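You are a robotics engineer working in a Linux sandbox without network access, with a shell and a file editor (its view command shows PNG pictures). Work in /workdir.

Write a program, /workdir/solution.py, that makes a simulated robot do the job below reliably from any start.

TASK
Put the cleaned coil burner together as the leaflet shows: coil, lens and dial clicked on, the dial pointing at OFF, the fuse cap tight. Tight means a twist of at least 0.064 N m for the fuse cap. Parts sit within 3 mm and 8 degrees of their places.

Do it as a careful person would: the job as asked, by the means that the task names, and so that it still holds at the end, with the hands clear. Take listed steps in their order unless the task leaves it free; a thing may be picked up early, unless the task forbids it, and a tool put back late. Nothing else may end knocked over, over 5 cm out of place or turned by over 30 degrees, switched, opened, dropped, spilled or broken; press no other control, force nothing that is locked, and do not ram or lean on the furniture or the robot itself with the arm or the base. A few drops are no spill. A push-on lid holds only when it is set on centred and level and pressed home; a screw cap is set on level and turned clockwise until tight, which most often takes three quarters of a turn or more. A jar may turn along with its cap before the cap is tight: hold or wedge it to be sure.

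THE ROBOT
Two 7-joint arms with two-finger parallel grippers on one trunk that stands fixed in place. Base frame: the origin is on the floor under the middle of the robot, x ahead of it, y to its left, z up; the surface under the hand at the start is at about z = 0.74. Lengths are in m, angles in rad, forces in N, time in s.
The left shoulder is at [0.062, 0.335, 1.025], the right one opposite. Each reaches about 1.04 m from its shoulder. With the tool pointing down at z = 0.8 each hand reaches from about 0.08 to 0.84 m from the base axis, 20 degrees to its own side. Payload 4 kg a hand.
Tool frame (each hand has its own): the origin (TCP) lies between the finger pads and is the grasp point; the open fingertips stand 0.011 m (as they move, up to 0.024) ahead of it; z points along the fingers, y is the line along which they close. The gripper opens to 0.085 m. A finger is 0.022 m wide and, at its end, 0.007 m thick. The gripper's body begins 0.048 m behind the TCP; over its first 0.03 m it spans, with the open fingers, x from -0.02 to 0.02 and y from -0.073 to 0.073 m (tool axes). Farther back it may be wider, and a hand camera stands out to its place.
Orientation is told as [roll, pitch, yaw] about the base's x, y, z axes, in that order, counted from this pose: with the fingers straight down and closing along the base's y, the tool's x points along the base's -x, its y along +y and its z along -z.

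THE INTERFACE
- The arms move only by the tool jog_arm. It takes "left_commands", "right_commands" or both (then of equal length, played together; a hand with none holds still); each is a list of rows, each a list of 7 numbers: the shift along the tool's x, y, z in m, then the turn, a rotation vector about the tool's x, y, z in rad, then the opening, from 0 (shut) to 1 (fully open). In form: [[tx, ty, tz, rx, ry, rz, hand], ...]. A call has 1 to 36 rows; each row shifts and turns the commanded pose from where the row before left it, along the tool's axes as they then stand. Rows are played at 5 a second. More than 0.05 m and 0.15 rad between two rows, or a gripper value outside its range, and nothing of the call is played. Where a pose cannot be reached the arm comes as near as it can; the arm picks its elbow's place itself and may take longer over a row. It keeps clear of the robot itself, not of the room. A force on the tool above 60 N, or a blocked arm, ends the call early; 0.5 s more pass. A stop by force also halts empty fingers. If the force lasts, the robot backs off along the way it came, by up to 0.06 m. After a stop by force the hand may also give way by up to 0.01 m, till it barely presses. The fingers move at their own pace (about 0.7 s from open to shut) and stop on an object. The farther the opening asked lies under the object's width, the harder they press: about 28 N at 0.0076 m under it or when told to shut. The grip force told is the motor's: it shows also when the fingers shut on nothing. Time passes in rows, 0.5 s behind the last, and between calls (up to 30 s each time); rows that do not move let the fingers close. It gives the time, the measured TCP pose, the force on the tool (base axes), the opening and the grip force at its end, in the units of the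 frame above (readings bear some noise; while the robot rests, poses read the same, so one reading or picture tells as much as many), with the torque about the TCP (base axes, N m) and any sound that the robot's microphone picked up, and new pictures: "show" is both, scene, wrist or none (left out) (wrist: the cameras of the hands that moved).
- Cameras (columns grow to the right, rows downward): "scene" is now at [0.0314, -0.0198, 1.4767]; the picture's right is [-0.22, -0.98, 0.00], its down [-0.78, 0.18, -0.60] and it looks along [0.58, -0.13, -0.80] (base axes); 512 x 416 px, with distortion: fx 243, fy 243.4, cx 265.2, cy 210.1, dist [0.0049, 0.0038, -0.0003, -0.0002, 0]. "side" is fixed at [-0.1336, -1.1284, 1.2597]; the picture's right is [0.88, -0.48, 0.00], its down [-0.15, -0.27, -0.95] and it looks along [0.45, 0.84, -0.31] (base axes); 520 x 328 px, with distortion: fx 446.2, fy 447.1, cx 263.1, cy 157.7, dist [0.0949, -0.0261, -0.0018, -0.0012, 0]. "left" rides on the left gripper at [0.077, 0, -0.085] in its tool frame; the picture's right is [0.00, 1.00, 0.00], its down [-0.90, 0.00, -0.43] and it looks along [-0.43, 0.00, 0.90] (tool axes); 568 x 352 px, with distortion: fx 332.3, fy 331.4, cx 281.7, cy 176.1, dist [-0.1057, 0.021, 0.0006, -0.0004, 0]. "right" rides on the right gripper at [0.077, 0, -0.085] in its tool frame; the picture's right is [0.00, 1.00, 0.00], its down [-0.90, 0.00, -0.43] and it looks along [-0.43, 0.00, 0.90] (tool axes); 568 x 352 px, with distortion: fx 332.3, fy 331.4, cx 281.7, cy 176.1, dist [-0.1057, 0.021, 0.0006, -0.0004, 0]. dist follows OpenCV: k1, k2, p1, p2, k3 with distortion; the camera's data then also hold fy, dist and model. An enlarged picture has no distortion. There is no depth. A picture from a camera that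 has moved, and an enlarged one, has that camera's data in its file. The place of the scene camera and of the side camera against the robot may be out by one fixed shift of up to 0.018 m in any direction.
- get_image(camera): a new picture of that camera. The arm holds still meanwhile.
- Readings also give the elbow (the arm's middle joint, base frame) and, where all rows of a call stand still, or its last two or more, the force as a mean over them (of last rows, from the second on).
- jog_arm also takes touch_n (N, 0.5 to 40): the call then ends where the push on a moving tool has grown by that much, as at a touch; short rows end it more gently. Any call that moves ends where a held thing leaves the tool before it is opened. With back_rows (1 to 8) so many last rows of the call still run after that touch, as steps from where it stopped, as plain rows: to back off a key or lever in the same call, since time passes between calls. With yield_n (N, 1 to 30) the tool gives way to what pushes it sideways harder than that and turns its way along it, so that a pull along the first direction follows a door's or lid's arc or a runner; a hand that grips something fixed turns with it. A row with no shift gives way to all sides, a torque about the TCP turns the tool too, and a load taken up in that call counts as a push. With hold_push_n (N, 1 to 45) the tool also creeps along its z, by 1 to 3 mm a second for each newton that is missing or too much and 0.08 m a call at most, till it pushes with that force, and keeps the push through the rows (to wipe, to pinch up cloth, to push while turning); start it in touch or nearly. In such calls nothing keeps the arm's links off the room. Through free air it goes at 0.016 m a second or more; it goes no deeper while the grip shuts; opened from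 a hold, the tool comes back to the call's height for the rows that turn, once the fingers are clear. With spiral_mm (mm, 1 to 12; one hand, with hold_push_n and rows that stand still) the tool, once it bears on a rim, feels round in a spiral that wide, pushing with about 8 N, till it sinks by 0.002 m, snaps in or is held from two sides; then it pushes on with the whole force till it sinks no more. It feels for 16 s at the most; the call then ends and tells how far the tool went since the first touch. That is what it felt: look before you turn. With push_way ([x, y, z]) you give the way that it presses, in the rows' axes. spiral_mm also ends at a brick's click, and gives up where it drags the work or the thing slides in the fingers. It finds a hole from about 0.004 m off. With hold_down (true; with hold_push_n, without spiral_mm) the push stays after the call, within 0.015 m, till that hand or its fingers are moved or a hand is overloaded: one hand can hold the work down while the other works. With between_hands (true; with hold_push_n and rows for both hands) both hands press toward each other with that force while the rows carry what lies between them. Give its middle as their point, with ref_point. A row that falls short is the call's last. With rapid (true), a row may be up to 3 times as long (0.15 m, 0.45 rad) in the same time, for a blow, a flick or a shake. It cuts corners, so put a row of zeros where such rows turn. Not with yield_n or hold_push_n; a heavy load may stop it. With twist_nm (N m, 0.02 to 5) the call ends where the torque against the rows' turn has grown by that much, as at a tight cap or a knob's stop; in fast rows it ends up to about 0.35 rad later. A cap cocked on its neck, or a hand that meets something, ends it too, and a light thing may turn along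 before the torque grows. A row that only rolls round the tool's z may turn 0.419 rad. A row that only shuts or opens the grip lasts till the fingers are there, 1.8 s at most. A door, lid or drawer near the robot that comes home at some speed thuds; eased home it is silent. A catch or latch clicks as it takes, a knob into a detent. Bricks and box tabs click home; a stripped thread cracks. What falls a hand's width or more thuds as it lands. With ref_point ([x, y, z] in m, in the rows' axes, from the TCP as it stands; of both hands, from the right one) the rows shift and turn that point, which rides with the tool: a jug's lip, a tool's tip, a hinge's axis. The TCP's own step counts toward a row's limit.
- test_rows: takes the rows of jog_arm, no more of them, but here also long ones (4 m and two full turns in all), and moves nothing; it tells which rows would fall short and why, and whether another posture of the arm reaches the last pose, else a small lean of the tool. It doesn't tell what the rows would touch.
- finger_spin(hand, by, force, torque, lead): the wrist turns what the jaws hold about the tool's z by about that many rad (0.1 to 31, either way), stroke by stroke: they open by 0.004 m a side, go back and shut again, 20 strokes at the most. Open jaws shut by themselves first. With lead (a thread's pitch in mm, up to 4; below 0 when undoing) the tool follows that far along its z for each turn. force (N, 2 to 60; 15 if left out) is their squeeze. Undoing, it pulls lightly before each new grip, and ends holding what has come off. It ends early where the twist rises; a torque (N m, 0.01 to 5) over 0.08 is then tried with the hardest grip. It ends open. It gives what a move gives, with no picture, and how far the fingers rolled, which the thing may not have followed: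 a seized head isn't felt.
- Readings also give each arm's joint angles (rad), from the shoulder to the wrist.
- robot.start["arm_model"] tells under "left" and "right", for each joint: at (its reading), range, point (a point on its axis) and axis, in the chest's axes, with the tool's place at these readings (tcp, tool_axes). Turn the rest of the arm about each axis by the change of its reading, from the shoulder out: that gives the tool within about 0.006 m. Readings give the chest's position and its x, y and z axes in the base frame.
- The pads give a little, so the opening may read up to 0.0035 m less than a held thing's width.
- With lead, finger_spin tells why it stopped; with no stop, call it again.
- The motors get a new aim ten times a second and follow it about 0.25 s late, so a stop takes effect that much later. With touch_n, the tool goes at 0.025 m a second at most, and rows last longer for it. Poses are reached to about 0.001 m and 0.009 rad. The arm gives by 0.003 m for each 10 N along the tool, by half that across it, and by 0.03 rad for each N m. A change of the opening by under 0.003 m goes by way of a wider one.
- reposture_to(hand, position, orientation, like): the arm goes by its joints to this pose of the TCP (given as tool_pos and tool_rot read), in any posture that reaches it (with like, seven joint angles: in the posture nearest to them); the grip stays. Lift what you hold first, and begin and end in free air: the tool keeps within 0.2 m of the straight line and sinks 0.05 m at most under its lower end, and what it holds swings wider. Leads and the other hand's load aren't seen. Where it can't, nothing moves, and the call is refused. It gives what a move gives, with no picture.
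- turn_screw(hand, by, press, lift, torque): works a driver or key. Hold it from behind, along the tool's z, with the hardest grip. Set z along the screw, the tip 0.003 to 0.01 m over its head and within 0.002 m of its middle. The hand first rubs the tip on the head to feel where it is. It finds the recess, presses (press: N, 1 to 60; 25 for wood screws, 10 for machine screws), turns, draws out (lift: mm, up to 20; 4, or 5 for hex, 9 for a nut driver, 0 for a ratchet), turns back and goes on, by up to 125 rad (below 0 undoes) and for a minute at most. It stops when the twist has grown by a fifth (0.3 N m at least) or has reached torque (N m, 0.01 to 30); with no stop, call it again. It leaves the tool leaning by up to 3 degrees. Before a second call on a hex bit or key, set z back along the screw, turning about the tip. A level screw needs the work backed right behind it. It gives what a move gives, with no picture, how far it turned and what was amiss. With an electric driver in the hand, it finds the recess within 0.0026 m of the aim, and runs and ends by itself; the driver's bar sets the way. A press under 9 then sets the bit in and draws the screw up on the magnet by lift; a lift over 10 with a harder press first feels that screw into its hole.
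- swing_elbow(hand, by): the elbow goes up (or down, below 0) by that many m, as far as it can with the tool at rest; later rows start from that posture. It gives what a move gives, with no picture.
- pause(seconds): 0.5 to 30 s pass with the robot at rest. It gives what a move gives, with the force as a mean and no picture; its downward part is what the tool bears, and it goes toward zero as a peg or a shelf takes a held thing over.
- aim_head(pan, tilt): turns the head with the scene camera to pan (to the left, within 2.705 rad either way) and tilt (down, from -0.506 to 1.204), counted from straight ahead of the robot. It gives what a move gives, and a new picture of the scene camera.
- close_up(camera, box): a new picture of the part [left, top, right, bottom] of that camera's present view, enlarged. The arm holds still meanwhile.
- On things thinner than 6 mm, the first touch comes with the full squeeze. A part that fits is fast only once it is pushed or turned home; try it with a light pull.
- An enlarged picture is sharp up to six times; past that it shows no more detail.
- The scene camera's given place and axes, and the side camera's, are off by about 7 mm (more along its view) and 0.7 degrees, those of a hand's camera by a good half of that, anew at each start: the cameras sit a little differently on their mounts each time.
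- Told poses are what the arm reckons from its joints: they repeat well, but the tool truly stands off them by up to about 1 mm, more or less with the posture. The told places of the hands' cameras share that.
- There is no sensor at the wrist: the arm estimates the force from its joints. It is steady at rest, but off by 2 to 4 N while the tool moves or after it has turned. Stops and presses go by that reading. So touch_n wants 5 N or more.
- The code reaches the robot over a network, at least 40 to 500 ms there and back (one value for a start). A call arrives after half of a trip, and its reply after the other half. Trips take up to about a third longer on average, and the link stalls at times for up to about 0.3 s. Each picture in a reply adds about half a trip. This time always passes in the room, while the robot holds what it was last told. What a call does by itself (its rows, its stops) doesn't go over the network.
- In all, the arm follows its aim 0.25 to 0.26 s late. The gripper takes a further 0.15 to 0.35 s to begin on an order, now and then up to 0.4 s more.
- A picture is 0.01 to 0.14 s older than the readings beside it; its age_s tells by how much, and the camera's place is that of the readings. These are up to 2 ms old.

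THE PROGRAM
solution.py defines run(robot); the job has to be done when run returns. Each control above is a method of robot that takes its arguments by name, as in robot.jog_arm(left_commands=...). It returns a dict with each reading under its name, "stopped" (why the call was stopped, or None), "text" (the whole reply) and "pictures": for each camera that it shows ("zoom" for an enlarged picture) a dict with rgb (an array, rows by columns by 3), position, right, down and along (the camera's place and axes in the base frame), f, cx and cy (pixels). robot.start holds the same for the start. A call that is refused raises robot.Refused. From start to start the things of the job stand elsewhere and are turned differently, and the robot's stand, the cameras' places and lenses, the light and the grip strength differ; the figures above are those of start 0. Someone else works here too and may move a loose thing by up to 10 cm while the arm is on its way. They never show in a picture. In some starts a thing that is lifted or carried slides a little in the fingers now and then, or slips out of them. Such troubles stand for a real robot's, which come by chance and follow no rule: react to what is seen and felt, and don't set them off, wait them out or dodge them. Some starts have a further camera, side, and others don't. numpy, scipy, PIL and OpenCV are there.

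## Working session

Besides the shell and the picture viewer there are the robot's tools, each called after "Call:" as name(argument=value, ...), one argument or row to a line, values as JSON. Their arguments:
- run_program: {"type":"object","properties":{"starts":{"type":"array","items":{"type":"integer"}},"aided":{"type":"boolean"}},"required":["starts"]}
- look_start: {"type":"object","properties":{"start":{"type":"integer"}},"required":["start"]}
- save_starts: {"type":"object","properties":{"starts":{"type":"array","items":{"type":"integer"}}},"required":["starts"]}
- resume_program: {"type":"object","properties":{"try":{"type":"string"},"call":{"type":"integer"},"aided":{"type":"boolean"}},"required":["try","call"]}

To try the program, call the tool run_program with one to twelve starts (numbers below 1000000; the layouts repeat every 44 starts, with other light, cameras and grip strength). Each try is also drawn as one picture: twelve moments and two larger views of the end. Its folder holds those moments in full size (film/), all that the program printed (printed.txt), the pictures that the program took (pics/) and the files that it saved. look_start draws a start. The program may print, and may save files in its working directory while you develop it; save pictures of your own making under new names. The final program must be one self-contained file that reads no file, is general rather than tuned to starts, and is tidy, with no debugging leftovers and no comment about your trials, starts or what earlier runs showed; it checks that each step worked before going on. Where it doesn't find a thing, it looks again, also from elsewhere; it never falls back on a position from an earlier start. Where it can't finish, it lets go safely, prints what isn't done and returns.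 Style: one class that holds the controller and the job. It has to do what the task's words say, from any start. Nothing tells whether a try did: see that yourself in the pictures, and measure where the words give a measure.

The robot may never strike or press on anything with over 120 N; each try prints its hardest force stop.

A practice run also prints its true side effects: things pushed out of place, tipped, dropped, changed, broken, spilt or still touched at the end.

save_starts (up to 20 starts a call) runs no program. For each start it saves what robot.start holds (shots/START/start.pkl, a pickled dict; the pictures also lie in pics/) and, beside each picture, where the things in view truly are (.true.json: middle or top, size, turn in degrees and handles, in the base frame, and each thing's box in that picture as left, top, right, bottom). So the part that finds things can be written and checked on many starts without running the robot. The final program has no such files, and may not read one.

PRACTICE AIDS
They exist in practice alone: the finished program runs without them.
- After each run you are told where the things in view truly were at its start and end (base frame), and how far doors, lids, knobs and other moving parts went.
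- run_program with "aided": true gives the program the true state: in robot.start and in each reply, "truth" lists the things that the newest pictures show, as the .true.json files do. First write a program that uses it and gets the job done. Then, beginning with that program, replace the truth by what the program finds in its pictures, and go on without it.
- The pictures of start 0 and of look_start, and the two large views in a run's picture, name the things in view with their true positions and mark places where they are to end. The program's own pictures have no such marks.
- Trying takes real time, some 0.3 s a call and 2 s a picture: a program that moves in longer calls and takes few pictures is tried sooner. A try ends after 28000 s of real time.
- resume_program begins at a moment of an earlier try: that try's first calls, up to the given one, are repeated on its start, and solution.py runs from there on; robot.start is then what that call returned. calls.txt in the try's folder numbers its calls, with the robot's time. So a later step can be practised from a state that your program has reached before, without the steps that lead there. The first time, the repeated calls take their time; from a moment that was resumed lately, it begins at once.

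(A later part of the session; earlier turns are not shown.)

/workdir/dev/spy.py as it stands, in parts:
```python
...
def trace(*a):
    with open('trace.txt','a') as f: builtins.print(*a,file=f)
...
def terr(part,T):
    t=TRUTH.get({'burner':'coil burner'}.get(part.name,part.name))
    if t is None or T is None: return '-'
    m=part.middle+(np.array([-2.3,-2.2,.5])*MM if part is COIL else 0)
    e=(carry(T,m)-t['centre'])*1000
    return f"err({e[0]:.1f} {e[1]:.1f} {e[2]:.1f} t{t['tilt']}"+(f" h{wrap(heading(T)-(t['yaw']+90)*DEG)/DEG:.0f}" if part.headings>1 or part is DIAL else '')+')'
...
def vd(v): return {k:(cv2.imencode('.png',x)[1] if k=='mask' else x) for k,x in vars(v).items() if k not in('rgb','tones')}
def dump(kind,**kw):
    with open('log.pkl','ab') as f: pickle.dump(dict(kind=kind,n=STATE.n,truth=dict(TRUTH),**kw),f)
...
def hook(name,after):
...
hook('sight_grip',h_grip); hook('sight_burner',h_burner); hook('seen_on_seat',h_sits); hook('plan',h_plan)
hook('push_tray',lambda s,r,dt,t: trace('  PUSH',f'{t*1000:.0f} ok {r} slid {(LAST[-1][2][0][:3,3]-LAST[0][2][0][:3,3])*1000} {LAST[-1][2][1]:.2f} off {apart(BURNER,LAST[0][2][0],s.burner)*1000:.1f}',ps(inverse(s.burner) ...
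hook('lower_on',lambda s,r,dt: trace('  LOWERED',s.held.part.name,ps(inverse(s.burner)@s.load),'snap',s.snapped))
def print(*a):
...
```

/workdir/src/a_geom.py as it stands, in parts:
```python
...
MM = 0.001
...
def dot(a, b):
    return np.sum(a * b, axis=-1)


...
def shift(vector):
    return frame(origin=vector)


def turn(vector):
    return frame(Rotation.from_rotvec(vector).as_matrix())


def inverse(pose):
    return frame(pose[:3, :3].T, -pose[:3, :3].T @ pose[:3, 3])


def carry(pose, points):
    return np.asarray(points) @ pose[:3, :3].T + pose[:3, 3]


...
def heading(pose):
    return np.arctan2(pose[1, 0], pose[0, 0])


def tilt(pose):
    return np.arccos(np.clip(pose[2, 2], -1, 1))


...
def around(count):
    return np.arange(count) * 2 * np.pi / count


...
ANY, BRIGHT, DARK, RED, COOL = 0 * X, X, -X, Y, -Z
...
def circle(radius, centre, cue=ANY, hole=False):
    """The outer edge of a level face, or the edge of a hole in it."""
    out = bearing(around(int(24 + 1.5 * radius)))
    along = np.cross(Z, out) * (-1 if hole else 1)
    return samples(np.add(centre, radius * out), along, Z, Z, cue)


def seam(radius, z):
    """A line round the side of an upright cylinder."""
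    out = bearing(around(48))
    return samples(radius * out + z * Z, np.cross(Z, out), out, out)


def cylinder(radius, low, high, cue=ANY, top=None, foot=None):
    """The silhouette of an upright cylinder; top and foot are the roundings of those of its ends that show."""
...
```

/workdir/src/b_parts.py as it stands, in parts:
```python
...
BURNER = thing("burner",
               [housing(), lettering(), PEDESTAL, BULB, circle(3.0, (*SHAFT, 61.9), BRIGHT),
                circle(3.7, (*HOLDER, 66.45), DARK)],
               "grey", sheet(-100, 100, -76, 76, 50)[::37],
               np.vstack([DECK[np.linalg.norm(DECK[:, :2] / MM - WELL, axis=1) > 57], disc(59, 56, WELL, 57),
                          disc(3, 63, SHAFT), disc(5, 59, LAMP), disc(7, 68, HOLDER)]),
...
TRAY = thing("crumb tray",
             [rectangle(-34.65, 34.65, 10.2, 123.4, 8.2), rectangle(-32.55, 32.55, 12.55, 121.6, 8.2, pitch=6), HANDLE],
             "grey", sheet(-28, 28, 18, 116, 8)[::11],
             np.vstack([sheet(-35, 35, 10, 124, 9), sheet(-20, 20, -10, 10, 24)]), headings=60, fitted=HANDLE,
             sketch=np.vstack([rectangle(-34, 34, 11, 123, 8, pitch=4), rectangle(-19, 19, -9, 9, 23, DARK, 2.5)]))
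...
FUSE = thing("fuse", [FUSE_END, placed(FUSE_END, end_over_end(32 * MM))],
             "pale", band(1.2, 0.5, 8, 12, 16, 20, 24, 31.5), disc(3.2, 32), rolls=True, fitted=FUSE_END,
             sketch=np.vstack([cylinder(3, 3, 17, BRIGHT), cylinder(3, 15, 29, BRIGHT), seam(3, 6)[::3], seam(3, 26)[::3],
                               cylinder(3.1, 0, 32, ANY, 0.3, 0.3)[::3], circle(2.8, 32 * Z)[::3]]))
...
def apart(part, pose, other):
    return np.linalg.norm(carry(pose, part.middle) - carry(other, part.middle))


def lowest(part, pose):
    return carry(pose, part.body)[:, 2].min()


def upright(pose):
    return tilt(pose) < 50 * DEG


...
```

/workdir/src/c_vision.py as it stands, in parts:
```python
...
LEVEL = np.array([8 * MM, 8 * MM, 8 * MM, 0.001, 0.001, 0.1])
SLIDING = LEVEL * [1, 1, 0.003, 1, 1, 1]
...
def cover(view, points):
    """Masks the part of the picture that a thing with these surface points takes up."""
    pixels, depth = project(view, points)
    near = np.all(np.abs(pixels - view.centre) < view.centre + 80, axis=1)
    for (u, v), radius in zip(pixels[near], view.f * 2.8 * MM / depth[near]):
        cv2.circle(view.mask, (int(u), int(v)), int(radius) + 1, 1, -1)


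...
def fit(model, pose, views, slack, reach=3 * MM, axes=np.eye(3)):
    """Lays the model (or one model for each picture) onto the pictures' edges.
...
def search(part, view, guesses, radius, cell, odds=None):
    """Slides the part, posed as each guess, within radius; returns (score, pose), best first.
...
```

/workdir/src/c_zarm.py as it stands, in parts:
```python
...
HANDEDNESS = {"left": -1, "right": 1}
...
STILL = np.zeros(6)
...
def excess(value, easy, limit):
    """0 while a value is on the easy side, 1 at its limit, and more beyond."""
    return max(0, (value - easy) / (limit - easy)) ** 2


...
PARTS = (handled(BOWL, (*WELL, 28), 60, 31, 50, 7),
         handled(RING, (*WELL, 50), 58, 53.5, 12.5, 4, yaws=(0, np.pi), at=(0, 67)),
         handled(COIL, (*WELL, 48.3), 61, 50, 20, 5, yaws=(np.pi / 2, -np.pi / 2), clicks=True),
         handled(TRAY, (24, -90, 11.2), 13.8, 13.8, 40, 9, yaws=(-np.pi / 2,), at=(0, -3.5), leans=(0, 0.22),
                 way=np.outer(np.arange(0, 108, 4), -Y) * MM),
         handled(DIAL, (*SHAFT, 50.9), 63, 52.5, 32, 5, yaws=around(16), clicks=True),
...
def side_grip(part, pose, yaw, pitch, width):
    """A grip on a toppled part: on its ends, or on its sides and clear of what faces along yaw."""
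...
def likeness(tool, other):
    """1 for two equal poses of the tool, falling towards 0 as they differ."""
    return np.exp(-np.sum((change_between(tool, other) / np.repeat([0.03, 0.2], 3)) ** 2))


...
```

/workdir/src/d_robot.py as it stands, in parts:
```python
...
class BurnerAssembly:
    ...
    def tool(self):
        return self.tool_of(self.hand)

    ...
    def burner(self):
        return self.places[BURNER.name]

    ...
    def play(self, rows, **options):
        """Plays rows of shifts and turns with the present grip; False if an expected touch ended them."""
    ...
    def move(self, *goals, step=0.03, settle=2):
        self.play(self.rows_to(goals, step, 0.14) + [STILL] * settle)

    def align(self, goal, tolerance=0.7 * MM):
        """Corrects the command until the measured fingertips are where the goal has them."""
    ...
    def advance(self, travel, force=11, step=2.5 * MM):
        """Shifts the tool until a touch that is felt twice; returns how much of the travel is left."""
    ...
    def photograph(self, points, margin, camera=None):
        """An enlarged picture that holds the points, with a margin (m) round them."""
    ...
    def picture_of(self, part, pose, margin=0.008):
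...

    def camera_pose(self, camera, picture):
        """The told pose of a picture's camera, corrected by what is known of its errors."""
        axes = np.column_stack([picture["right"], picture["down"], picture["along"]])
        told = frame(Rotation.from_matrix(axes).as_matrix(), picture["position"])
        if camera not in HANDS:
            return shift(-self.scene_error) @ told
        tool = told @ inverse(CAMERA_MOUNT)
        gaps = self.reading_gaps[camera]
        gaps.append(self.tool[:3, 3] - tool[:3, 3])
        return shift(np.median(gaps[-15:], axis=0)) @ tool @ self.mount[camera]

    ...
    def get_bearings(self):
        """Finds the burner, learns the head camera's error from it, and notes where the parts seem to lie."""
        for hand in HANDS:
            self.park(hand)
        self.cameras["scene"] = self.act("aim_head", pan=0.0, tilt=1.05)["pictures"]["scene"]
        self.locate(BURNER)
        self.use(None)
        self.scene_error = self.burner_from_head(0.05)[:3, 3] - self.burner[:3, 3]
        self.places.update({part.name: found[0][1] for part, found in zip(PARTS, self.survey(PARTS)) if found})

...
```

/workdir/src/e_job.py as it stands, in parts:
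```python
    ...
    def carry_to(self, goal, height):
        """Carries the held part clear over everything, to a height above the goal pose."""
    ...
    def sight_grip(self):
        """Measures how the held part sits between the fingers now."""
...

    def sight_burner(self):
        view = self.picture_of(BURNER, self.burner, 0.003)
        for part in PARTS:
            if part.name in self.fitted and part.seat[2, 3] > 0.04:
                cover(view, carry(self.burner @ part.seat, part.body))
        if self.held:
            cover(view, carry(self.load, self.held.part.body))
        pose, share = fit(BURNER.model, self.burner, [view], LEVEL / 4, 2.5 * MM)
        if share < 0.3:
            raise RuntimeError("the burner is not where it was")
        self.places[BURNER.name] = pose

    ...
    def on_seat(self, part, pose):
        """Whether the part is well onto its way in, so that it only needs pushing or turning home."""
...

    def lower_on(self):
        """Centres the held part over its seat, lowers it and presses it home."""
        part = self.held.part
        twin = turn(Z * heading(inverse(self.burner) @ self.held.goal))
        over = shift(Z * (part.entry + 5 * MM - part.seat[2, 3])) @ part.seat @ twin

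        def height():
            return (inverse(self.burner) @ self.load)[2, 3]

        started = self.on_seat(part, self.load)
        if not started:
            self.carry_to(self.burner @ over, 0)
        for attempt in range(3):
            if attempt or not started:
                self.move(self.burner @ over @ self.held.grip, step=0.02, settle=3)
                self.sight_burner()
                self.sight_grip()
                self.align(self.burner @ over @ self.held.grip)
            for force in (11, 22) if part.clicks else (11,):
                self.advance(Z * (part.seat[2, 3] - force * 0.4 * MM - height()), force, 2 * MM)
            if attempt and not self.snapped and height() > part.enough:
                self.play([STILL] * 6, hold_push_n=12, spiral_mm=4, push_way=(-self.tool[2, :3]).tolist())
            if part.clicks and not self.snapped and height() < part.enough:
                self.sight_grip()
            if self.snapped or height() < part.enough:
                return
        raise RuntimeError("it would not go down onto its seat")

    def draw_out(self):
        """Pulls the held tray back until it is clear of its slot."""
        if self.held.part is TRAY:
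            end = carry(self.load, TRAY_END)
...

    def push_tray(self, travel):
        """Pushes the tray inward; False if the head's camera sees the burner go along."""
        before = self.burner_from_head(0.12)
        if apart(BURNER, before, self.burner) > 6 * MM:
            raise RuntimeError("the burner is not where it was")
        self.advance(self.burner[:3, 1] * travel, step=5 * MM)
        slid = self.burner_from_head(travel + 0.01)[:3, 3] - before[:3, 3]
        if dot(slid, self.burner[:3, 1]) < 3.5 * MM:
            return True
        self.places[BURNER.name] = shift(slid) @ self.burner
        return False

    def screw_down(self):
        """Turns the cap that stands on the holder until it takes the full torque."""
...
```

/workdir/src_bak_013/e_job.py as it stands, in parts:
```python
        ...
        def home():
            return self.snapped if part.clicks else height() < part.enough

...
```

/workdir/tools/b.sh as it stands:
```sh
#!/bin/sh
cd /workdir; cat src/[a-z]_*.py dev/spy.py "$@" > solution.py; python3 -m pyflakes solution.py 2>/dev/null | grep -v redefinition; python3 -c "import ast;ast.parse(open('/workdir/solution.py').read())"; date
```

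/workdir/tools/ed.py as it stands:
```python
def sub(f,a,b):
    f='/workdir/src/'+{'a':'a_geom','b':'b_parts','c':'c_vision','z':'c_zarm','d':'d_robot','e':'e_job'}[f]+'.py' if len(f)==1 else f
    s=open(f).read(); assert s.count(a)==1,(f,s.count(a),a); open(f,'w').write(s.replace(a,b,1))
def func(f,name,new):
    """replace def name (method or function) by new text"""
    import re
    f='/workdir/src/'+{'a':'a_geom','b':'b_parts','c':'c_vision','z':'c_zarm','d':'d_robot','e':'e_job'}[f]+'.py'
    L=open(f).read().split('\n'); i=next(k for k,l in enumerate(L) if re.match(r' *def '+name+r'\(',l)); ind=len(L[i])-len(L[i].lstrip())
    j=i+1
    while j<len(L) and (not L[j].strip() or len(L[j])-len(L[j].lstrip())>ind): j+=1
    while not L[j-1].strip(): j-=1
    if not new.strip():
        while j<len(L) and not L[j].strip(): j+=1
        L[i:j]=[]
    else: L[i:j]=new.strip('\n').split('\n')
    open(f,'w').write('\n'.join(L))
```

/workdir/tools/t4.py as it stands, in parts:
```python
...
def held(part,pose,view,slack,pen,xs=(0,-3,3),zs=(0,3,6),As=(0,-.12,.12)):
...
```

```bash
cd /workdir && python3 - <<'E'
exec(open('tools/ed.py').read())
func('e','lower_on','''
    def lower_on(self):
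        """Centres the held part over its seat, lowers it and presses it home."""
        part = self.held.part
        twin = turn(Z * heading(inverse(self.burner) @ self.held.goal))
        over = shift(Z * (part.entry + 5 * MM - part.seat[2, 3])) @ part.seat @ twin

        def height():
            return lowest(part, inverse(self.burner) @ self.load)

        started = self.on_seat(part, self.load)
        if not started:
            self.carry_to(self.burner @ over, 0)
        for attempt in range(3):
            if attempt or not started:
                self.move(self.burner @ over @ self.held.grip, step=0.02, settle=3)
                self.sight_burner()
                self.sight_grip()
                self.align(self.burner @ over @ self.held.grip)
            for force in (11, 22) if part.clicks else (11,):
                self.advance(Z * (part.seat[2, 3] - force * 0.4 * MM - height()), force, 2 * MM)
            if attempt and (part.clicks or part.rolls) and not self.snapped and height() > part.enough:
                self.play([STILL] * 6, hold_push_n=12, spiral_mm=4, push_way=(-self.tool[2, :3]).tolist())
            if part.clicks and not self.snapped and height() < part.enough:
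                self.sight_grip()
                if height() < part.enough and (attempt or not started):
                    raise RuntimeError("no click was heard")
            if self.snapped or height() < part.enough:
                return
        raise RuntimeError("it would not go down onto its seat")
''')
func('d','burner_from_head','''
    def burner_from_head(self):
        view = self.photograph(carry(self.burner, BURNER.body), 0.05, "scene")
        guesses = [pose for _, pose in search(BURNER, view, [self.burner], 0.05, 1.5 * MM)[:2]] + [self.burner]
        return max((fit(BURNER.model, guess, [view], SLIDING, 2 * MM) for guess in guesses), key=lambda found: found[1])[0]
''')
sub('d','self.burner_from_head(0.05)','self.burner_from_head()')
func('e','push_tray','''
    def push_tray(self, travel):
        """Pushes the tray inward; False if the head's camera sees the burner go along."""
        before = self.burner_from_head()
        if apart(BURNER, before, self.burner) > 8 * MM:
            raise RuntimeError("the burner is not where it was")
        self.advance(self.burner[:3, 1] * travel, step=5 * MM)
        slid = self.burner_from_head()[:3, 3] - before[:3, 3]
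        if dot(slid, self.burner[:3, 1]) < 3.5 * MM:
            return True
        self.places[BURNER.name] = shift(slid) @ self.burner
        return False
''')
E
cat src/c_vision.py
```

```text
# ------------------------------------------------------------------ vision

LEVEL = np.array([8 * MM, 8 * MM, 8 * MM, 0.001, 0.001, 0.1])
SLIDING = LEVEL * [1, 1, 0.003, 1, 1, 1]
FREE = np.array([8 * MM, 8 * MM, 8 * MM, 0.2, 0.2, 0.2])
SEATED = np.array([MM, MM, 3 * MM, 0.03, 0.03, 0.05])
SPINNING = np.array([0.1 * MM, 0.1 * MM, 0.1 * MM, 0.001, 0.001, 0.1])
GRAZING = 0.25


def make_view(picture, pose):
    """An undistorted picture and its camera's pose.

    blockers (pose, boxes) and mask tell what is hidden; levels are heights at which things may rest.
    """
    rgb = np.asarray(picture["rgb"], np.float32)
    mix = np.array([[1 / 3, 1 / 3, 1 / 3], [0.8, -0.8, 0], [0.4, 0.4, -0.8]], np.float32)
    return SimpleNamespace(rgb=rgb, tones=cv2.GaussianBlur(rgb @ mix.T, (0, 0), 0.9), pose=pose,
                           f=picture["f"], centre=np.array([picture["cx"], picture["cy"]]),
                           blockers=[], levels=[], mask=np.zeros(rgb.shape[:2], np.uint8))


def project(view, points):
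    local = carry(inverse(view.pose), points)
    depth = np.maximum(local[..., 2], 0.005)
    return view.centre + view.f * local[..., :2] / depth[..., None], depth


def sample(image, pixels, border=cv2.BORDER_REPLICATE):
    pixels = np.clip(pixels, -9, 9999).astype(np.float32)
    return cv2.remap(image, pixels[..., 0], pixels[..., 1], cv2.INTER_LINEAR, borderMode=border)


def in_frame(view, pixels):
    return np.all((pixels > 3) & (pixels < np.array(view.rgb.shape[1::-1]) - 4), axis=-1)


def cover(view, points):
    """Masks the part of the picture that a thing with these surface points takes up."""
    pixels, depth = project(view, points)
    near = np.all(np.abs(pixels - view.centre) < view.centre + 80, axis=1)
    for (u, v), radius in zip(pixels[near], view.f * 2.8 * MM / depth[near]):
        cv2.circle(view.mask, (int(u), int(v)), int(radius) + 1, 1, -1)


def in_sight(view, points):
    pixels = project(view, points)[0]
    seen = in_frame(view, pixels)
    seen[seen] = view.mask[tuple(pixels[seen].astype(int).T[::-1])] == 0
    for pose, boxes in view.blockers:
        eye = carry(inverse(pose), view.pose[:3, 3])
        rays = carry(inverse(pose), points) - eye + 1e-12
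        crossings = (boxes[:, :, None] - eye) / rays
        enter, leave = crossings.min(axis=1).max(axis=-1), crossings.max(axis=1).min(axis=-1)
        seen &= ~np.any((enter < leave) & (enter < 0.98) & (leave > 0), axis=0)
    return seen


def outline(model, pose, eye):
    """The edge samples seen from eye: points, directions, outward normals, cues, rows."""
    to_eye = unit(carry(inverse(pose), eye) - model[:, :3])
    squarely = dot(model[:, 6:9], to_eye)
    own = squarely > 0
    rim = own != (dot(model[:, 9:12], to_eye) > 0)
    rows = np.flatnonzero(rim | (squarely > GRAZING) & (model[:, 16] == 0))
    seen = model[rows]
    out = unit(np.cross(seen[:, 3:6], to_eye[rows])) * np.where(own[rows], 1, -1)[:, None]
    bulge = np.where(rim[rows, None], out, unit(seen[:, 6:9] + seen[:, 9:12]))
    rotation = pose[:3, :3].T
    return SimpleNamespace(point=carry(pose, seen[:, :3] + seen[:, 15:16] * bulge),
                           along=seen[:, 3:6] @ rotation, out=out @ rotation,
                           cue=seen[:, 12:15], rows=rows)


def edge_strength(slope, cue):
    """How strong a colour slope is, counting only slopes that agree with the cue."""
    size = np.linalg.norm(slope, axis=-1)
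    agreeing = np.clip(-3 * dot(slope, cue), 0, size)
    return np.where(np.any(cue != 0, axis=-1), agreeing, size)


def match_edges(model, pose, view, reach):
    """Finds the picture's edge within reach of each visible sample of the model."""
    edges = outline(model, pose, view.pose[:3, 3])
    pixel, depth = project(view, edges.point)
    keep = in_sight(view, edges.point)
    if not keep.any():
        return None
    point, pixel, scale = edges.point[keep], pixel[keep], view.f / depth[keep]
    tangent = unit(project(view, point + 1e-5 * edges.along[keep])[0] - pixel)
    normal = tangent[:, ::-1] * [1, -1]
    normal *= np.sign(dot(normal, project(view, point + 1e-5 * edges.out[keep])[0] - pixel))[:, None]
    span = max(3, int(reach * np.median(scale)))
    steps = np.arange(-span - 2, span + 3)
    track = pixel[:, None] + steps[:, None] * normal[:, None]
    profile = sum(sample(view.tones, track + k * tangent[:, None]) for k in (-1.5, 0, 1.5)) / 3
    strength = edge_strength((profile[:, 2:] - profile[:, :-2]) / 2, edges.cue[keep, None])
    before, here, after = strength[:, :-2], strength[:, 1:-1], strength[:, 2:]
    steps = steps[2:-2]
    peaks = (here >= before) & (here > after) & (here > 1.2) & in_frame(view, track[:, 2:-2])
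    merit = peaks * np.sqrt(np.minimum(here, 25)) * np.exp(-0.7 * (steps / span) ** 2)
    best = np.arange(len(point)), merit.argmax(axis=1)
    curve = np.minimum(before[best] - 2 * here[best] + after[best], -1e-6)
    offset = steps[best[1]] + np.clip(0.5 * (before[best] - after[best]) / curve, -1, 1)
    return SimpleNamespace(
        view=view, point=point, pixel=pixel, normal=normal, scale=scale, offset=offset,
        weight=peaks[best] * np.minimum(here[best] / 4, 1), rows=edges.rows[keep])


def fit(model, pose, views, slack, reach=3 * MM, axes=np.eye(3)):
    """Lays the model (or one model for each picture) onto the pictures' edges.

    slack tells how far the pose is expected to be off along and about each of
    the axes. Returns the better pose and the share of the outline that matches.
    """
    anchor = pose
    freedoms = np.kron(np.eye(2), axes) / slack
    stiffness = freedoms @ freedoms.T
    pairs = list(zip(model if isinstance(model, list) else [model] * len(views), views))
    share = 0.0
    for width in np.r_[np.repeat(np.geomspace(reach, 0.5 * MM, 4), 2), 0.5 * MM]:
        matches = [m for m in (match_edges(shape, pose, view, width) for shape, view in pairs) if m]
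        if sum(len(m.point) for m in matches) < 12:
            return pose, 0.0
        slopes = []
        for m in matches:
            pull = np.c_[m.normal, -dot(m.normal, m.pixel - m.view.centre) / m.view.f]
            pull = pull @ m.view.pose[:3, :3].T * m.scale[:, None]
            slopes.append(np.hstack([pull, np.cross(m.point - pose[:3, 3], pull)]))
        slope = np.vstack(slopes)
        offset, weight, scale = (np.concatenate([getattr(m, key) for m in matches])
                                 for key in ("offset", "weight", "scale"))
        spread = np.maximum(0.6, 0.3 * width * scale)
        strayed, change = change_between(anchor, pose), np.zeros(6)
        for softness in (3, 2, 1, 1, 1):
            misfit = (offset - slope @ change) / (softness * spread)
            trust = 0.25 * weight / (spread * (1 + misfit ** 2)) ** 2
            weighted = slope.T * trust
            change = np.linalg.solve(weighted @ slope + stiffness, weighted @ offset - stiffness @ strayed)
        pose = nudged(pose, change)
        close = np.abs(offset - slope @ change) < np.maximum(1.0, 0.3 * MM * scale)
        share = float(np.mean(close * np.minimum(2 * weight, 1)))
    return pose, share


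def tint_level(rgb, tint):
    """From 0 to 1, how clearly colours are red, blue, greyer than wood, or grey and not dark."""
    red, green, blue = np.moveaxis(np.log(rgb + 15), -1, 0)
    grey = (0.45 - np.abs(red - blue - 0.12)) / 0.2
    level = {"red": (red - green - 0.35) / 0.25, "blue": (blue - red - 0.05) / 0.3,
             "grey": grey, "pale": np.minimum(grey, (green - 4.5) / 0.5)}[tint]
    return np.clip(level, 0, 1)


def upper_patch(part, pose):
    points = carry(pose, part.patch)
    return points[points[:, 2] > points[:, 2].max() - 5 * MM] if part.rolls else points


def onto_level(eye, points, level):
    rays = points - eye
    return (eye + rays * (level - eye[2]) / rays[..., 2:])[..., :2]


def evidence_maps(view, corner, level, cell, count):
    """Maps of tints and of edges (by cue and direction; less amid clutter), as seen on a level plane."""
    steps = np.arange(count) * cell
    grid = np.stack([*np.meshgrid(corner[0] + steps, corner[1] + steps), np.full((count, count), level)], -1)
    pixels, depth = project(view, grid)
    blur = max(0.3, 0.45 * cell * view.f / np.median(depth))
    tones = sample(cv2.GaussianBlur(view.tones, (0, 0), blur), pixels)
    rgb = sample(cv2.GaussianBlur(view.rgb, (0, 0), blur), pixels)
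    seen = in_frame(view, pixels).astype(np.float32)
    dx, dy = (cv2.Sobel(tones, -1, *order, scale=1 / 8) for order in ((1, 0), (0, 1)))
    steep = np.sqrt(dot(dx, dx) + dot(dy, dy)) + 1e-3
    maps = {}

    def evidence(key):
        if key not in maps and isinstance(key, str):
            maps[key] = seen * tint_level(rgb, key)
        if key not in maps:
            angle = key[0] * np.pi / 8
            slope = dx * np.float32(np.cos(angle)) + dy * np.float32(np.sin(angle))
            aligned = (edge_strength(slope, np.float32(key[1:])) / steep) ** 8
            edges = cv2.dilate(seen * aligned * steep ** 2 / (steep ** 2 + 16), np.ones((3, 3)))
            maps[key] = edges * (1 - cv2.blur(edges, (25, 25)))
        return maps[key]
    return evidence


def search(part, view, guesses, radius, cell, odds=None):
    """Slides the part, posed as each guess, within radius; returns (score, pose), best first.

    odds, if given, tells for an array of shifts how likely each is.
    """
    eye = view.pose[:3, 3]
    outlines = [outline(part.sketch, guess, eye) for guess in guesses]
    level = np.mean([edges.point[:, 2].mean() for edges in outlines])
    flat = onto_level(eye, np.vstack([edges.point for edges in outlines]), level)
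    reach = int(radius / cell) + 1
    corner = flat.min(axis=0) - (reach + 2) * cell
    span = int(np.ptp(flat, axis=0).max() / cell) + 6
    evidence = evidence_maps(view, corner, level, cell, span + 2 * reach + 1)
    steps = np.arange(-reach, reach + 1) * cell
    shifts = np.stack(np.meshgrid(steps, steps, 0), axis=-1)[:, :, 0]
    weights = odds(shifts) if odds else 1

    def votes(points, keys):
        cells = np.round((onto_level(eye, points, level) - corner) / cell).astype(int) - reach
        chosen = np.unique(np.linspace(0, len(cells) - 1, 120).astype(int))
        total = np.zeros((2 * reach + 1, 2 * reach + 1), np.float32)
        for i in chosen:
            u, v = np.clip(cells[i], 0, span)
            total += evidence(keys[i])[v:v + len(total), u:u + len(total)]
        return total / len(chosen)

    found = []
    for guess, edges in zip(guesses, outlines):
        here = onto_level(eye, edges.point, level)
        normal = (onto_level(eye, edges.point + 1e-5 * edges.along, level) - here)[:, ::-1] * [1, -1]
        normal *= np.sign(dot(normal, onto_level(eye, edges.point + 1e-5 * edges.out, level) - here))[:, None]
        direction = np.round(np.arctan2(normal[:, 1], normal[:, 0]) * 8 / np.pi) % 16
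        score = votes(edges.point, list(map(tuple, np.c_[direction, edges.cue])))
        if part.tint:
            patch = upper_patch(part, guess)
            score *= 0.4 + 0.6 * votes(patch, [part.tint] * len(patch))
        score = cv2.GaussianBlur(score, (0, 0), 0.6) * weights
        stretch = (edges.point[:, 2].mean() - eye[2]) / (level - eye[2])
        for _ in range(2):
            _, best, _, at = cv2.minMaxLoc(score)
            found.append((best, shift(shifts[at[::-1]] * stretch) @ guess))
            cv2.circle(score, at, 12, 0, -1)
    return sorted(found, key=lambda item: -item[0])


def distinct(part, found, count):
    """The best few of the (score, pose) that lie at different places."""
    best = []
    for score, pose in sorted(found, key=lambda item: -item[0]):
        if len(best) < count and all(apart(part, pose, other) > min(0.025, 0.7 * part.size) for _, other in best):
            best.append((score, pose))
    return best


def facing(part, pose, view):
    """From -1 (the part's underside faces the camera) to 1 (its top does)."""
    return dot(pose[:3, 2], unit(view.pose[:3, 3] - carry(pose, part.middle)))


def shows_bore(part, pose, view):
    """Whether the end taken for the top is darker within the bore's radius than just beyond it."""
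    rings = carry(pose, np.multiply.outer(part.bore, bearing(around(36))) * MM + Z * part.height)
    within, beyond = np.log(sample(view.tones[..., 0], project(view, rings)[0]) + 5)
    return np.percentile(beyond - within, 70) > (0.4 if upright(pose) else 0.19)


def by_its_mark(part, pose, view):
    """The pose spun until the part's mark lies on the red in the picture; None if no mark shows."""
    spun = [pose @ turn(Z * angle) for angle in around(120)]
    pixels = project(view, [carry(guess, part.mark) for guess in spun])[0]
    redness = np.log(sample(view.rgb, pixels) + 15).mean(axis=1) @ [1, -1, 0]
    return spun[redness.argmax()] if redness.max() - np.median(redness) > 0.2 else None


def with_true_spin(part, pose, view):
    """The pose, with the spin of a marked part measured anew."""
    spun = None if part.mark is None or facing(part, pose, view) < GRAZING else by_its_mark(part, pose, view)
    return pose if spun is None else fit(part.model, spun, [view], SPINNING, MM, spun[:3, :3])[0]


def orient(part, pose, view):
    """Finds which way a round part's mark points, and tells its ends apart if one of them is in view."""
    flip = end_over_end(part.height)
    if abs(facing(part, pose, view)) < GRAZING:
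        return pose
    pose = pose if facing(part, pose, view) > 0 else pose @ flip
    if part.mark is not None:
        spun = by_its_mark(part, pose, view)
        return pose @ flip if spun is None else spun
    return pose @ flip if part.bore and shows_bore(part, pose, view) else pose


def colour_match(part, pose, view):
    """Up to 1, how well the part's tint shows; paleness counts for little, as it fades in the hand's shadow."""
    points = upper_patch(part, pose)
    pixels = project(view, points[in_sight(view, points)])[0]
    level = tint_level(sample(view.rgb, pixels[None]), part.tint).mean() if len(pixels) else 0.4
    return min(1, level + (0.85 if part.tint == "pale" else 0.4))


def measure(part, pose, view, reach):
    """Refines a resting part's rough pose; returns it and, from 0 to 1, how sure that is."""
    pose, _ = fit(part.sketch, pose, [view], FREE, reach)
    if part.rolls:
        pose = orient(part, pose, view)
    pose, share = fit(part.model, pose, [view], FREE, 1.5 * MM)
    points = outline(part.model, pose, view.pose[:3, 3]).point
    seen = in_sight(view, points)
    if not seen.any() or not (part.rolls or upright(pose)):
        return pose, 0.0
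    flat = tilted_to(pose, np.round(tilt(pose) / (np.pi / 2)) * np.pi / 2, part.middle)
    ray = points[seen].mean(axis=0) - view.pose[:3, 3]
    rises = [rise for rise in np.subtract(view.levels, lowest(part, flat)) if abs(rise) < 0.02]
    fits = [(*fit(part.model, shift(ray * rise / ray[2]) @ flat, [view], SLIDING if rises else LEVEL, 1.5 * MM), rise)
            for rise in rises or [0]]
    flat, flat_share, _ = max(fits, key=lambda found: found[1] - 5 * abs(found[2]))
    if not upright(pose) or flat_share > 0.85 * share or rises and abs(tilt(pose) - tilt(flat)) < 3.5 * DEG:
        pose = flat
    return pose, max(flat_share, 0.9 * share) * min(1, 3 * seen.mean()) * colour_match(part, pose, view)


def recognise(part, guess, view):
    """Tries every way that the part could lie near the guess; returns the best pose and how sure it is."""
    spot = np.r_[carry(guess, part.middle)[:2], lowest(part, guess)]
    cell = min(part.size / 25, 2 * MM)
    best, surest = guess, 0.0
    for askew in (False, True):
        guesses = [shift(spot) @ pose for pose in resting_poses(part, askew)]
        for _, rough in search(part, view, guesses, 0.01 + 0.2 * part.size, cell)[:5]:
            pose, sureness = measure(part, rough, view, 2.5 * cell)
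            sureness *= in_frame(view, project(view, carry(pose, part.model[:, :3]))[0]).mean()
            if sureness > surest:
                best, surest = pose, sureness
        if surest > 0.8:
            break
    return best, surest


def best_guise(part, method, *arguments):
    """Applies measure or recognise to each of the part's guises; returns the best pose, sureness and guise."""
    return max(((*method(guise, *arguments), guise) for guise in guises(part)),
               key=lambda found: found[1] + 0.1 * (found[2] is STAND))
```

```bash
cd /workdir && python3 - <<'E'
exec(open('tools/ed.py').read())
func('e','sight_burner','''
    def sight_burner(self):
        view = self.without_parts(self.picture_of(BURNER, self.burner, 0.003))
        pose, share = fit(BURNER.model, self.burner, [view], LEVEL / 4, 2.5 * MM)
        if share < 0.3:
            raise RuntimeError("the burner is not where it was")
        self.places[BURNER.name] = pose
''')
func('d','burner_from_head','''
    def burner_from_head(self):
        view = self.without_parts(self.photograph(carry(self.burner, BURNER.body), 0.05, "scene"))
        guesses = [self.burner] + [pose for _, pose in search(BURNER, view, [self.burner], 0.05, 1.5 * MM)]
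        fits = [fit(BURNER.model, guess, [view], SLIDING, 2 * MM) for guess in guesses]
        return max(fits, key=lambda found: found[1])[0]
''')
sub('d','''    def camera_pose(self, camera, picture):''','''    def without_parts(self, view):
        """The view, with the parts that hide some of the burner's top masked."""
        for part in PARTS:
            if part.name in self.fitted and part.seat[2, 3] > 0.04:
                cover(view, carry(self.burner @ part.seat, part.body))
        if self.held:
            cover(view, carry(self.load, self.held.part.body))
        return view

    def camera_pose(self, camera, picture):''')
import re
s=open('dev/spy.py').read()
s=re.sub(r"hook\('push_tray'.*\n","""HEAD=[]
def h_head(s,r,dt):
    HEAD.append((r,max(x[2][1] for x in LAST))); dump('head',part='burner',guess=s.burner,view=vd(LAST[0][1]),out=HEAD[-1])
hook('burner_from_head',h_head)
hook('push_tray',lambda s,r,dt,t: trace('  PUSH',f'{t*1000:.0f} {r} slid {(HEAD[-1][0]-HEAD[-2][0])[:2,3]*1000} {HEAD[-1][1]:.2f} off {apart(BURNER,HEAD[-2][0],s.burner)*1000:.1f}',terr(TRAY,s.load)))
""",s)
open('dev/spy.py','w').write(s)
E
awk 'length>120{print FILENAME":"FNR": "$0}' src/*.py; cat src/a_geom.py
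```

```text
src/b_parts.py:105:              sketch=np.vstack([cylinder(3, 3, 17, BRIGHT), cylinder(3, 15, 29, BRIGHT), seam(3, 6)[::3], seam(3, 26)[::3],
src/c_zarm.py:52:             + excess(HANDEDNESS[hand] * pose[1, 3], 0.05, 0.25) + (0 if may_lean else excess(np.pi - tilt(pose), 0.55, 0.7)))
src/c_zarm.py:93:                       way=np.outer([0, 4, 8], Z) * MM, twins=[turn(Z * angle) for angle in around(16 if is_round else 1)])
src/c_zarm.py:143:     """Where a held part is seen, and how well that matches. A slide or pivot is believed only if it fits much better."""
src/d_robot.py:157:             on_board = part is FUSE and upright(pose) or np.abs(carry(inverse(self.burner) @ pose, part.middle)).max() < 0.18
src/e_job.py:31:         spots = [min(carry(self.burner, [(x + dx, side * y, 0) for dx in (-0.02, 0.02) for y in (0.17, 0.21)]), key=cost)
src/e_job.py:69:                 yield 2 - pitch + (span != width) / 2, side_grip(part, take, foot + angle, pitch, span), span, [take], goals, False
src/e_job.py:94:                       + 0.5 * abs((take @ grip)[2, 1]) + sum(likeness(take @ grip, old) for old in self.failed_grips), take)
src/e_job.py:101:                     plans.append(SimpleNamespace(cost=cost + pick_cost + put_cost + 0.3 * (hand != self.hand), part=part,
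src/e_job.py:102:                                                  hand=hand, grip=grip, width=width, origin=take, goal=goal, to_seat=to_seat))
"""Assembles the coil burner in the leaflet's order with a two-armed robot.

Everything is located by matching measured outline models to the cameras'
pictures. Poses are 4 x 4 matrices; shapes are written in mm, the rest in m.
"""
from contextlib import suppress
from itertools import product
from types import SimpleNamespace

import cv2
import numpy as np
from scipy.spatial.transform import Rotation

MM = 0.001
DEG = np.pi / 180
X, Y, Z = np.eye(3)


# ---------------------------------------------------------------- geometry

def unit(v):
    return v / (np.linalg.norm(v, axis=-1, keepdims=True) + 1e-12)


def dot(a, b):
    return np.sum(a * b, axis=-1)


def wrap(angle):
    return (angle + np.pi) % (2 * np.pi) - np.pi


def frame(rotation=np.eye(3), origin=(0, 0, 0)):
    pose = np.eye(4)
    pose[:3, :3], pose[:3, 3] = rotation, origin
    return pose


def shift(vector):
    return frame(origin=vector)


def turn(vector):
    return frame(Rotation.from_rotvec(vector).as_matrix())


def inverse(pose):
    return frame(pose[:3, :3].T, -pose[:3, :3].T @ pose[:3, 3])


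def carry(pose, points):
    return np.asarray(points) @ pose[:3, :3].T + pose[:3, 3]


def nudged(pose, change):
    """The pose shifted by change[:3] and turned about its origin by change[3:]."""
    return frame(turn(change[3:])[:3, :3] @ pose[:3, :3], pose[:3, 3] + change[:3])


def change_between(start, end):
    spin = Rotation.from_matrix(end[:3, :3] @ start[:3, :3].T).as_rotvec()
    return np.r_[end[:3, 3] - start[:3, 3], spin]


def heading(pose):
    return np.arctan2(pose[1, 0], pose[0, 0])


def tilt(pose):
    return np.arccos(np.clip(pose[2, 2], -1, 1))


def tilted_to(pose, angle, pivot):
    """The pose turned the shortest way about one of its own points until its tilt is the angle."""
    axis = unit(np.cross(pose[:3, 2], Z) + 1e-9 * X)
    return nudged(pose @ shift(pivot), np.r_[0, 0, 0, axis * (tilt(pose) - angle)]) @ shift(-pivot)


def bearing(angle):
    return np.stack([np.cos(angle), np.sin(angle), np.zeros_like(angle)], axis=-1)


def around(count):
    return np.arange(count) * 2 * np.pi / count


# ---------------------------------------------------------- outline models
#
# A model is an array of edge samples. Each holds its point, its direction
# (anticlockwise round its own face), the normals of its own and of the
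# neighbouring face, the way the colour differs on its inside, the radius by
# which the edge is rounded, and whether it counts only as a silhouette.

ANY, BRIGHT, DARK, RED, COOL = 0 * X, X, -X, Y, -Z


def samples(point, along, face, neighbour, cue=ANY, rounding=0.0, silhouette=False):
    columns = [point * MM, along, face, neighbour, cue]
    columns = [np.broadcast_to(c, point.shape) for c in columns]
    extra = np.tile([rounding * MM, silhouette], (len(point), 1))
    return np.hstack(columns + [extra])


def circle(radius, centre, cue=ANY, hole=False):
    """The outer edge of a level face, or the edge of a hole in it."""
    out = bearing(around(int(24 + 1.5 * radius)))
    along = np.cross(Z, out) * (-1 if hole else 1)
    return samples(np.add(centre, radius * out), along, Z, Z, cue)


def seam(radius, z):
    """A line round the side of an upright cylinder."""
    out = bearing(around(48))
    return samples(radius * out + z * Z, np.cross(Z, out), out, out)


def cylinder(radius, low, high, cue=ANY, top=None, foot=None):
    """The silhouette of an upright cylinder; top and foot are the roundings of those of its ends that show."""
    angle, half, out = around(40), np.pi / 40, bearing(around(48))
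    edges = [samples(radius * bearing(angle) + z * Z, Z, bearing(angle - half), bearing(angle + half), cue, 0, True)
             for z in np.linspace(low, high, 9)[1:-1]]
    for z, face, rounding in ((high, Z, top), (low, -Z, foot)):
        if rounding is not None:
            edges.append(samples((radius - rounding) * out + z * Z - rounding * face,
                                 np.cross(face, out), face, out, cue, rounding, True))
    return np.vstack(edges)


def line(start, end, face=Z, neighbour=None, cue=ANY, rounding=0.0, silhouette=False, pitch=3.0):
    span = np.subtract(end, start, dtype=float)
    count = max(3, int(np.linalg.norm(span) / pitch))
    points = start + np.linspace(0, 1, count + 2)[1:-1, None] * span
    return samples(points, unit(span), face, face if neighbour is None else neighbour,
                   cue, rounding, silhouette)


def rectangle(x0, x1, y0, y1, z, cue=ANY, pitch=3.0):
    corners = [(x0, y0, z), (x1, y0, z), (x1, y1, z), (x0, y1, z)]
    return np.vstack([line(corners[i - 1], corners[i], cue=cue, pitch=pitch) for i in range(4)])


def block(x0, x1, y0, y1, low, high, cue=ANY, rounding=0.0, pitch=3.0):
    """The top and upright edges of a rounded block, where they are its silhouette."""
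    r = rounding
    corners = np.array([(x0 + r, y0 + r, 0), (x1 - r, y0 + r, 0), (x1 - r, y1 - r, 0), (x0 + r, y1 - r, 0)])
    sides = [-X, -Y, X, Y]
    top = corners + (high - r) * Z
    edges = []
    for i in range(4):
        edges.append(line(top[i - 1], top[i], Z, sides[i], cue, r, True, pitch))
        edges.append(line(corners[i - 1] + low * Z, top[i - 1], sides[i - 1], sides[i], cue, r, True, pitch))
    return np.vstack(edges)


def tube(path, radius, cue=ANY):
    along = unit(np.gradient(path, axis=0))
    return np.vstack([samples(path, way * along, Z, -Z, cue, radius, True) for way in (1, -1)])


def uncued(model):
    """The model for places where its background may be as dark or bright as itself."""
    plain = model.copy()
    plain[:, 12:15] = ANY
    return plain


def placed(model, pose):
    moved = model.copy()
    moved[:, :12] = (model[:, :12].reshape(-1, 3) @ pose[:3, :3].T).reshape(-1, 12)
    moved[:, :3] += pose[:3, 3]
    return moved
```

```bash
cd /workdir && python3 - <<'E'
exec(open('tools/ed.py').read())
sub('b','''             sketch=np.vstack([cylinder(3, 3, 17, BRIGHT), cylinder(3, 15, 29, BRIGHT), seam(3, 6)[::3], seam(3, 26)[::3],
                               cylinder(3.1, 0, 32, ANY, 0.3, 0.3)[::3], circle(2.8, 32 * Z)[::3]]))''',
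'''             sketch=np.vstack([cylinder(3, 3, 17, BRIGHT), cylinder(3, 15, 29, BRIGHT),
                               seam(3, 6)[::3], seam(3, 26)[::3],
                               cylinder(3.1, 0, 32, ANY, 0.3, 0.3)[::3], circle(2.8, 32 * Z)[::3]]))''')
sub('z','''            + excess(HANDEDNESS[hand] * pose[1, 3], 0.05, 0.25) + (0 if may_lean else excess(np.pi - tilt(pose), 0.55, 0.7)))''',
'''            + excess(HANDEDNESS[hand] * pose[1, 3], 0.05, 0.25)
            + (0 if may_lean else excess(np.pi - tilt(pose), 0.55, 0.7)))''')
sub('z','''                      way=np.outer([0, 4, 8], Z) * MM, twins=[turn(Z * angle) for angle in around(16 if is_round else 1)])''',
'''                      way=np.outer([0, 4, 8], Z) * MM,
                      twins=[turn(Z * angle) for angle in around(16 if is_round else 1)])''')
sub('z','''"""Where a held part is seen, and how well that matches. A slide or pivot is believed only if it fits much better."""''',
'''"""Where a held part is seen, and how well it matches. A slide or pivot counts only if it fits much better."""''')
sub('d','''            on_board = part is FUSE and upright(pose) or np.abs(carry(inverse(self.burner) @ pose, part.middle)).max() < 0.18
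''','''            close_by = np.abs(carry(inverse(self.burner) @ pose, part.middle)).max() < 0.18
            on_board = close_by or part is FUSE and upright(pose)
''')
sub('e','''        spots = [min(carry(self.burner, [(x + dx, side * y, 0) for dx in (-0.02, 0.02) for y in (0.17, 0.21)]), key=cost)
                 for x in (-0.12, 0.03) for side in (1, -1)]
''','''        nudges = np.array(list(product((-0.02, 0.02), (-0.02, 0.02), (0,))))
        spots = [min(carry(self.burner, nudges + (x, y, 0)), key=cost) for x in (-0.12, 0.03) for y in (0.19, -0.19)]
''')
sub('e','''                yield 2 - pitch + (span != width) / 2, side_grip(part, take, foot + angle, pitch, span), span, [take], goals, False
''','''                grip = side_grip(part, take, foot + angle, pitch, span)
                yield 2 - pitch + (span != width) / 2, grip, span, [take], goals, False
''')
sub('e','''                      + 0.5 * abs((take @ grip)[2, 1]) + sum(likeness(take @ grip, old) for old in self.failed_grips), take)
                     for take in takes]
''','''                      + sum(likeness(take @ grip, old) for old in self.failed_grips)
                      + 0.5 * abs((take @ grip)[2, 1]), take) for take in takes]
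''')
sub('e','''                    plans.append(SimpleNamespace(cost=cost + pick_cost + put_cost + 0.3 * (hand != self.hand), part=part,
                                                 hand=hand, grip=grip, width=width, origin=take, goal=goal, to_seat=to_seat))
''','''                    plans.append(SimpleNamespace(
                        cost=cost + pick_cost + put_cost + 0.3 * (hand != self.hand),
                        part=part, hand=hand, grip=grip, width=width, origin=take, goal=goal, to_seat=to_seat))
''')
E
awk 'length>120{print FILENAME":"FNR": "$0}' src/*.py; tools/b.sh; rm -rf src_bak_013 src_bak_015; cp -r src src_bak_020
```

```text
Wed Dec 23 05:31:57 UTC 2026
```

Call:
run_program(
  starts=[10],
  aided=true,
)

```text
start 10: the program ran to its end; ended at 501 s after 283 calls; force stops 0; side effects: none; picture: runs/020_start10/film.png
truly, at the start (base frame, m): drip bowl middle [0.323, 0.183, 0.759], turned -36.0 degrees; trim ring middle [0.521, 0.204, 0.755], turned -90.0 degrees; fuse middle [0.331, -0.131, 0.766], turned -90.0 degrees; crumb tray middle [0.395, -0.18, 0.762], turned -85.0 degrees; heating coil middle [0.529, -0.158, 0.76], turned -78.0 degrees; heat dial middle [0.278, -0.004, 0.757], turned -21.0 degrees; lamp lens middle [0.256, 0.081, 0.747], turned -117.0 degrees; fuse cap middle [0.364, -0.067, 0.763], turned 134.0 degrees; sesame tin middle [0.556, -0.36, 0.759], turned -82.0 degrees; coil burner middle [0.502, 0.004, 0.784], turned -90.0 degrees; starch packet middle [0.471, -0.403, 0.758], turned -85.0 degrees; bamboo board middle [0.451, 0.004, 0.752], turned -90.0 degrees; mirin flask middle [0.391, -0.405, 0.756], turned -94.0 degrees; ginger tin middle [0.561, -0.44, 0.76], turned -102.0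 degrees; tamari flask middle [0.316, -0.405, 0.756], turned -87.0 degrees; burner leaflet middle [0.821, -0.058, 0.873], turned -89.0 degrees
truly, at the end (base frame, m): drip bowl middle [0.527, 0.003, 0.787], turned -36.0 degrees; trim ring middle [0.527, 0.004, 0.805], turned -113.0 degrees; fuse middle [0.425, -0.049, 0.816], turned -91.0 degrees; crumb tray middle [0.525, -0.029, 0.773], turned -90.0 degrees; heating coil middle [0.524, 0.003, 0.808], turned -90.0 degrees; heat dial middle [0.425, 0.004, 0.811], turned -89.0 degrees; lamp lens middle [0.425, 0.058, 0.808], turned -97.0 degrees; fuse cap middle [0.425, -0.05, 0.823], turned 136.0 degrees; mirin flask middle [0.391, -0.405, 0.756], turned -94.0 degrees; tamari flask middle [0.316, -0.405, 0.756], turned -87.0 degrees; starch packet middle [0.471, -0.403, 0.758], turned -85.0 degrees; dinner tray middle [0.394, 0.484, 0.749], turned -90.0 degrees; sesame tin middle [0.556, -0.36, 0.759], turned -82.0 degrees; ginger tin middle [0.561, -0.44, 0.76], turned -102.0 degrees; brown carton left bottom flap middle [0.336, -0.575, 0.748], turned to 0.0 degrees (shut 90.0, open 0.0); brown carton left wall middle [0.416, -0.575, 0.748], turned to 2.0 degrees (shut 90.0, open 0.0)
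truly, parts that move: brown carton left bottom flap turns from 90 (shut) to 0 (open) degrees: 0 at the start, 0 to 0 on the way, 0 at the end; brown carton left wall turns from 90 (shut) to 0 (open) degrees: 2 at the start, 2 to 2 on the way, 2 at the end
The burner is assembled.
```

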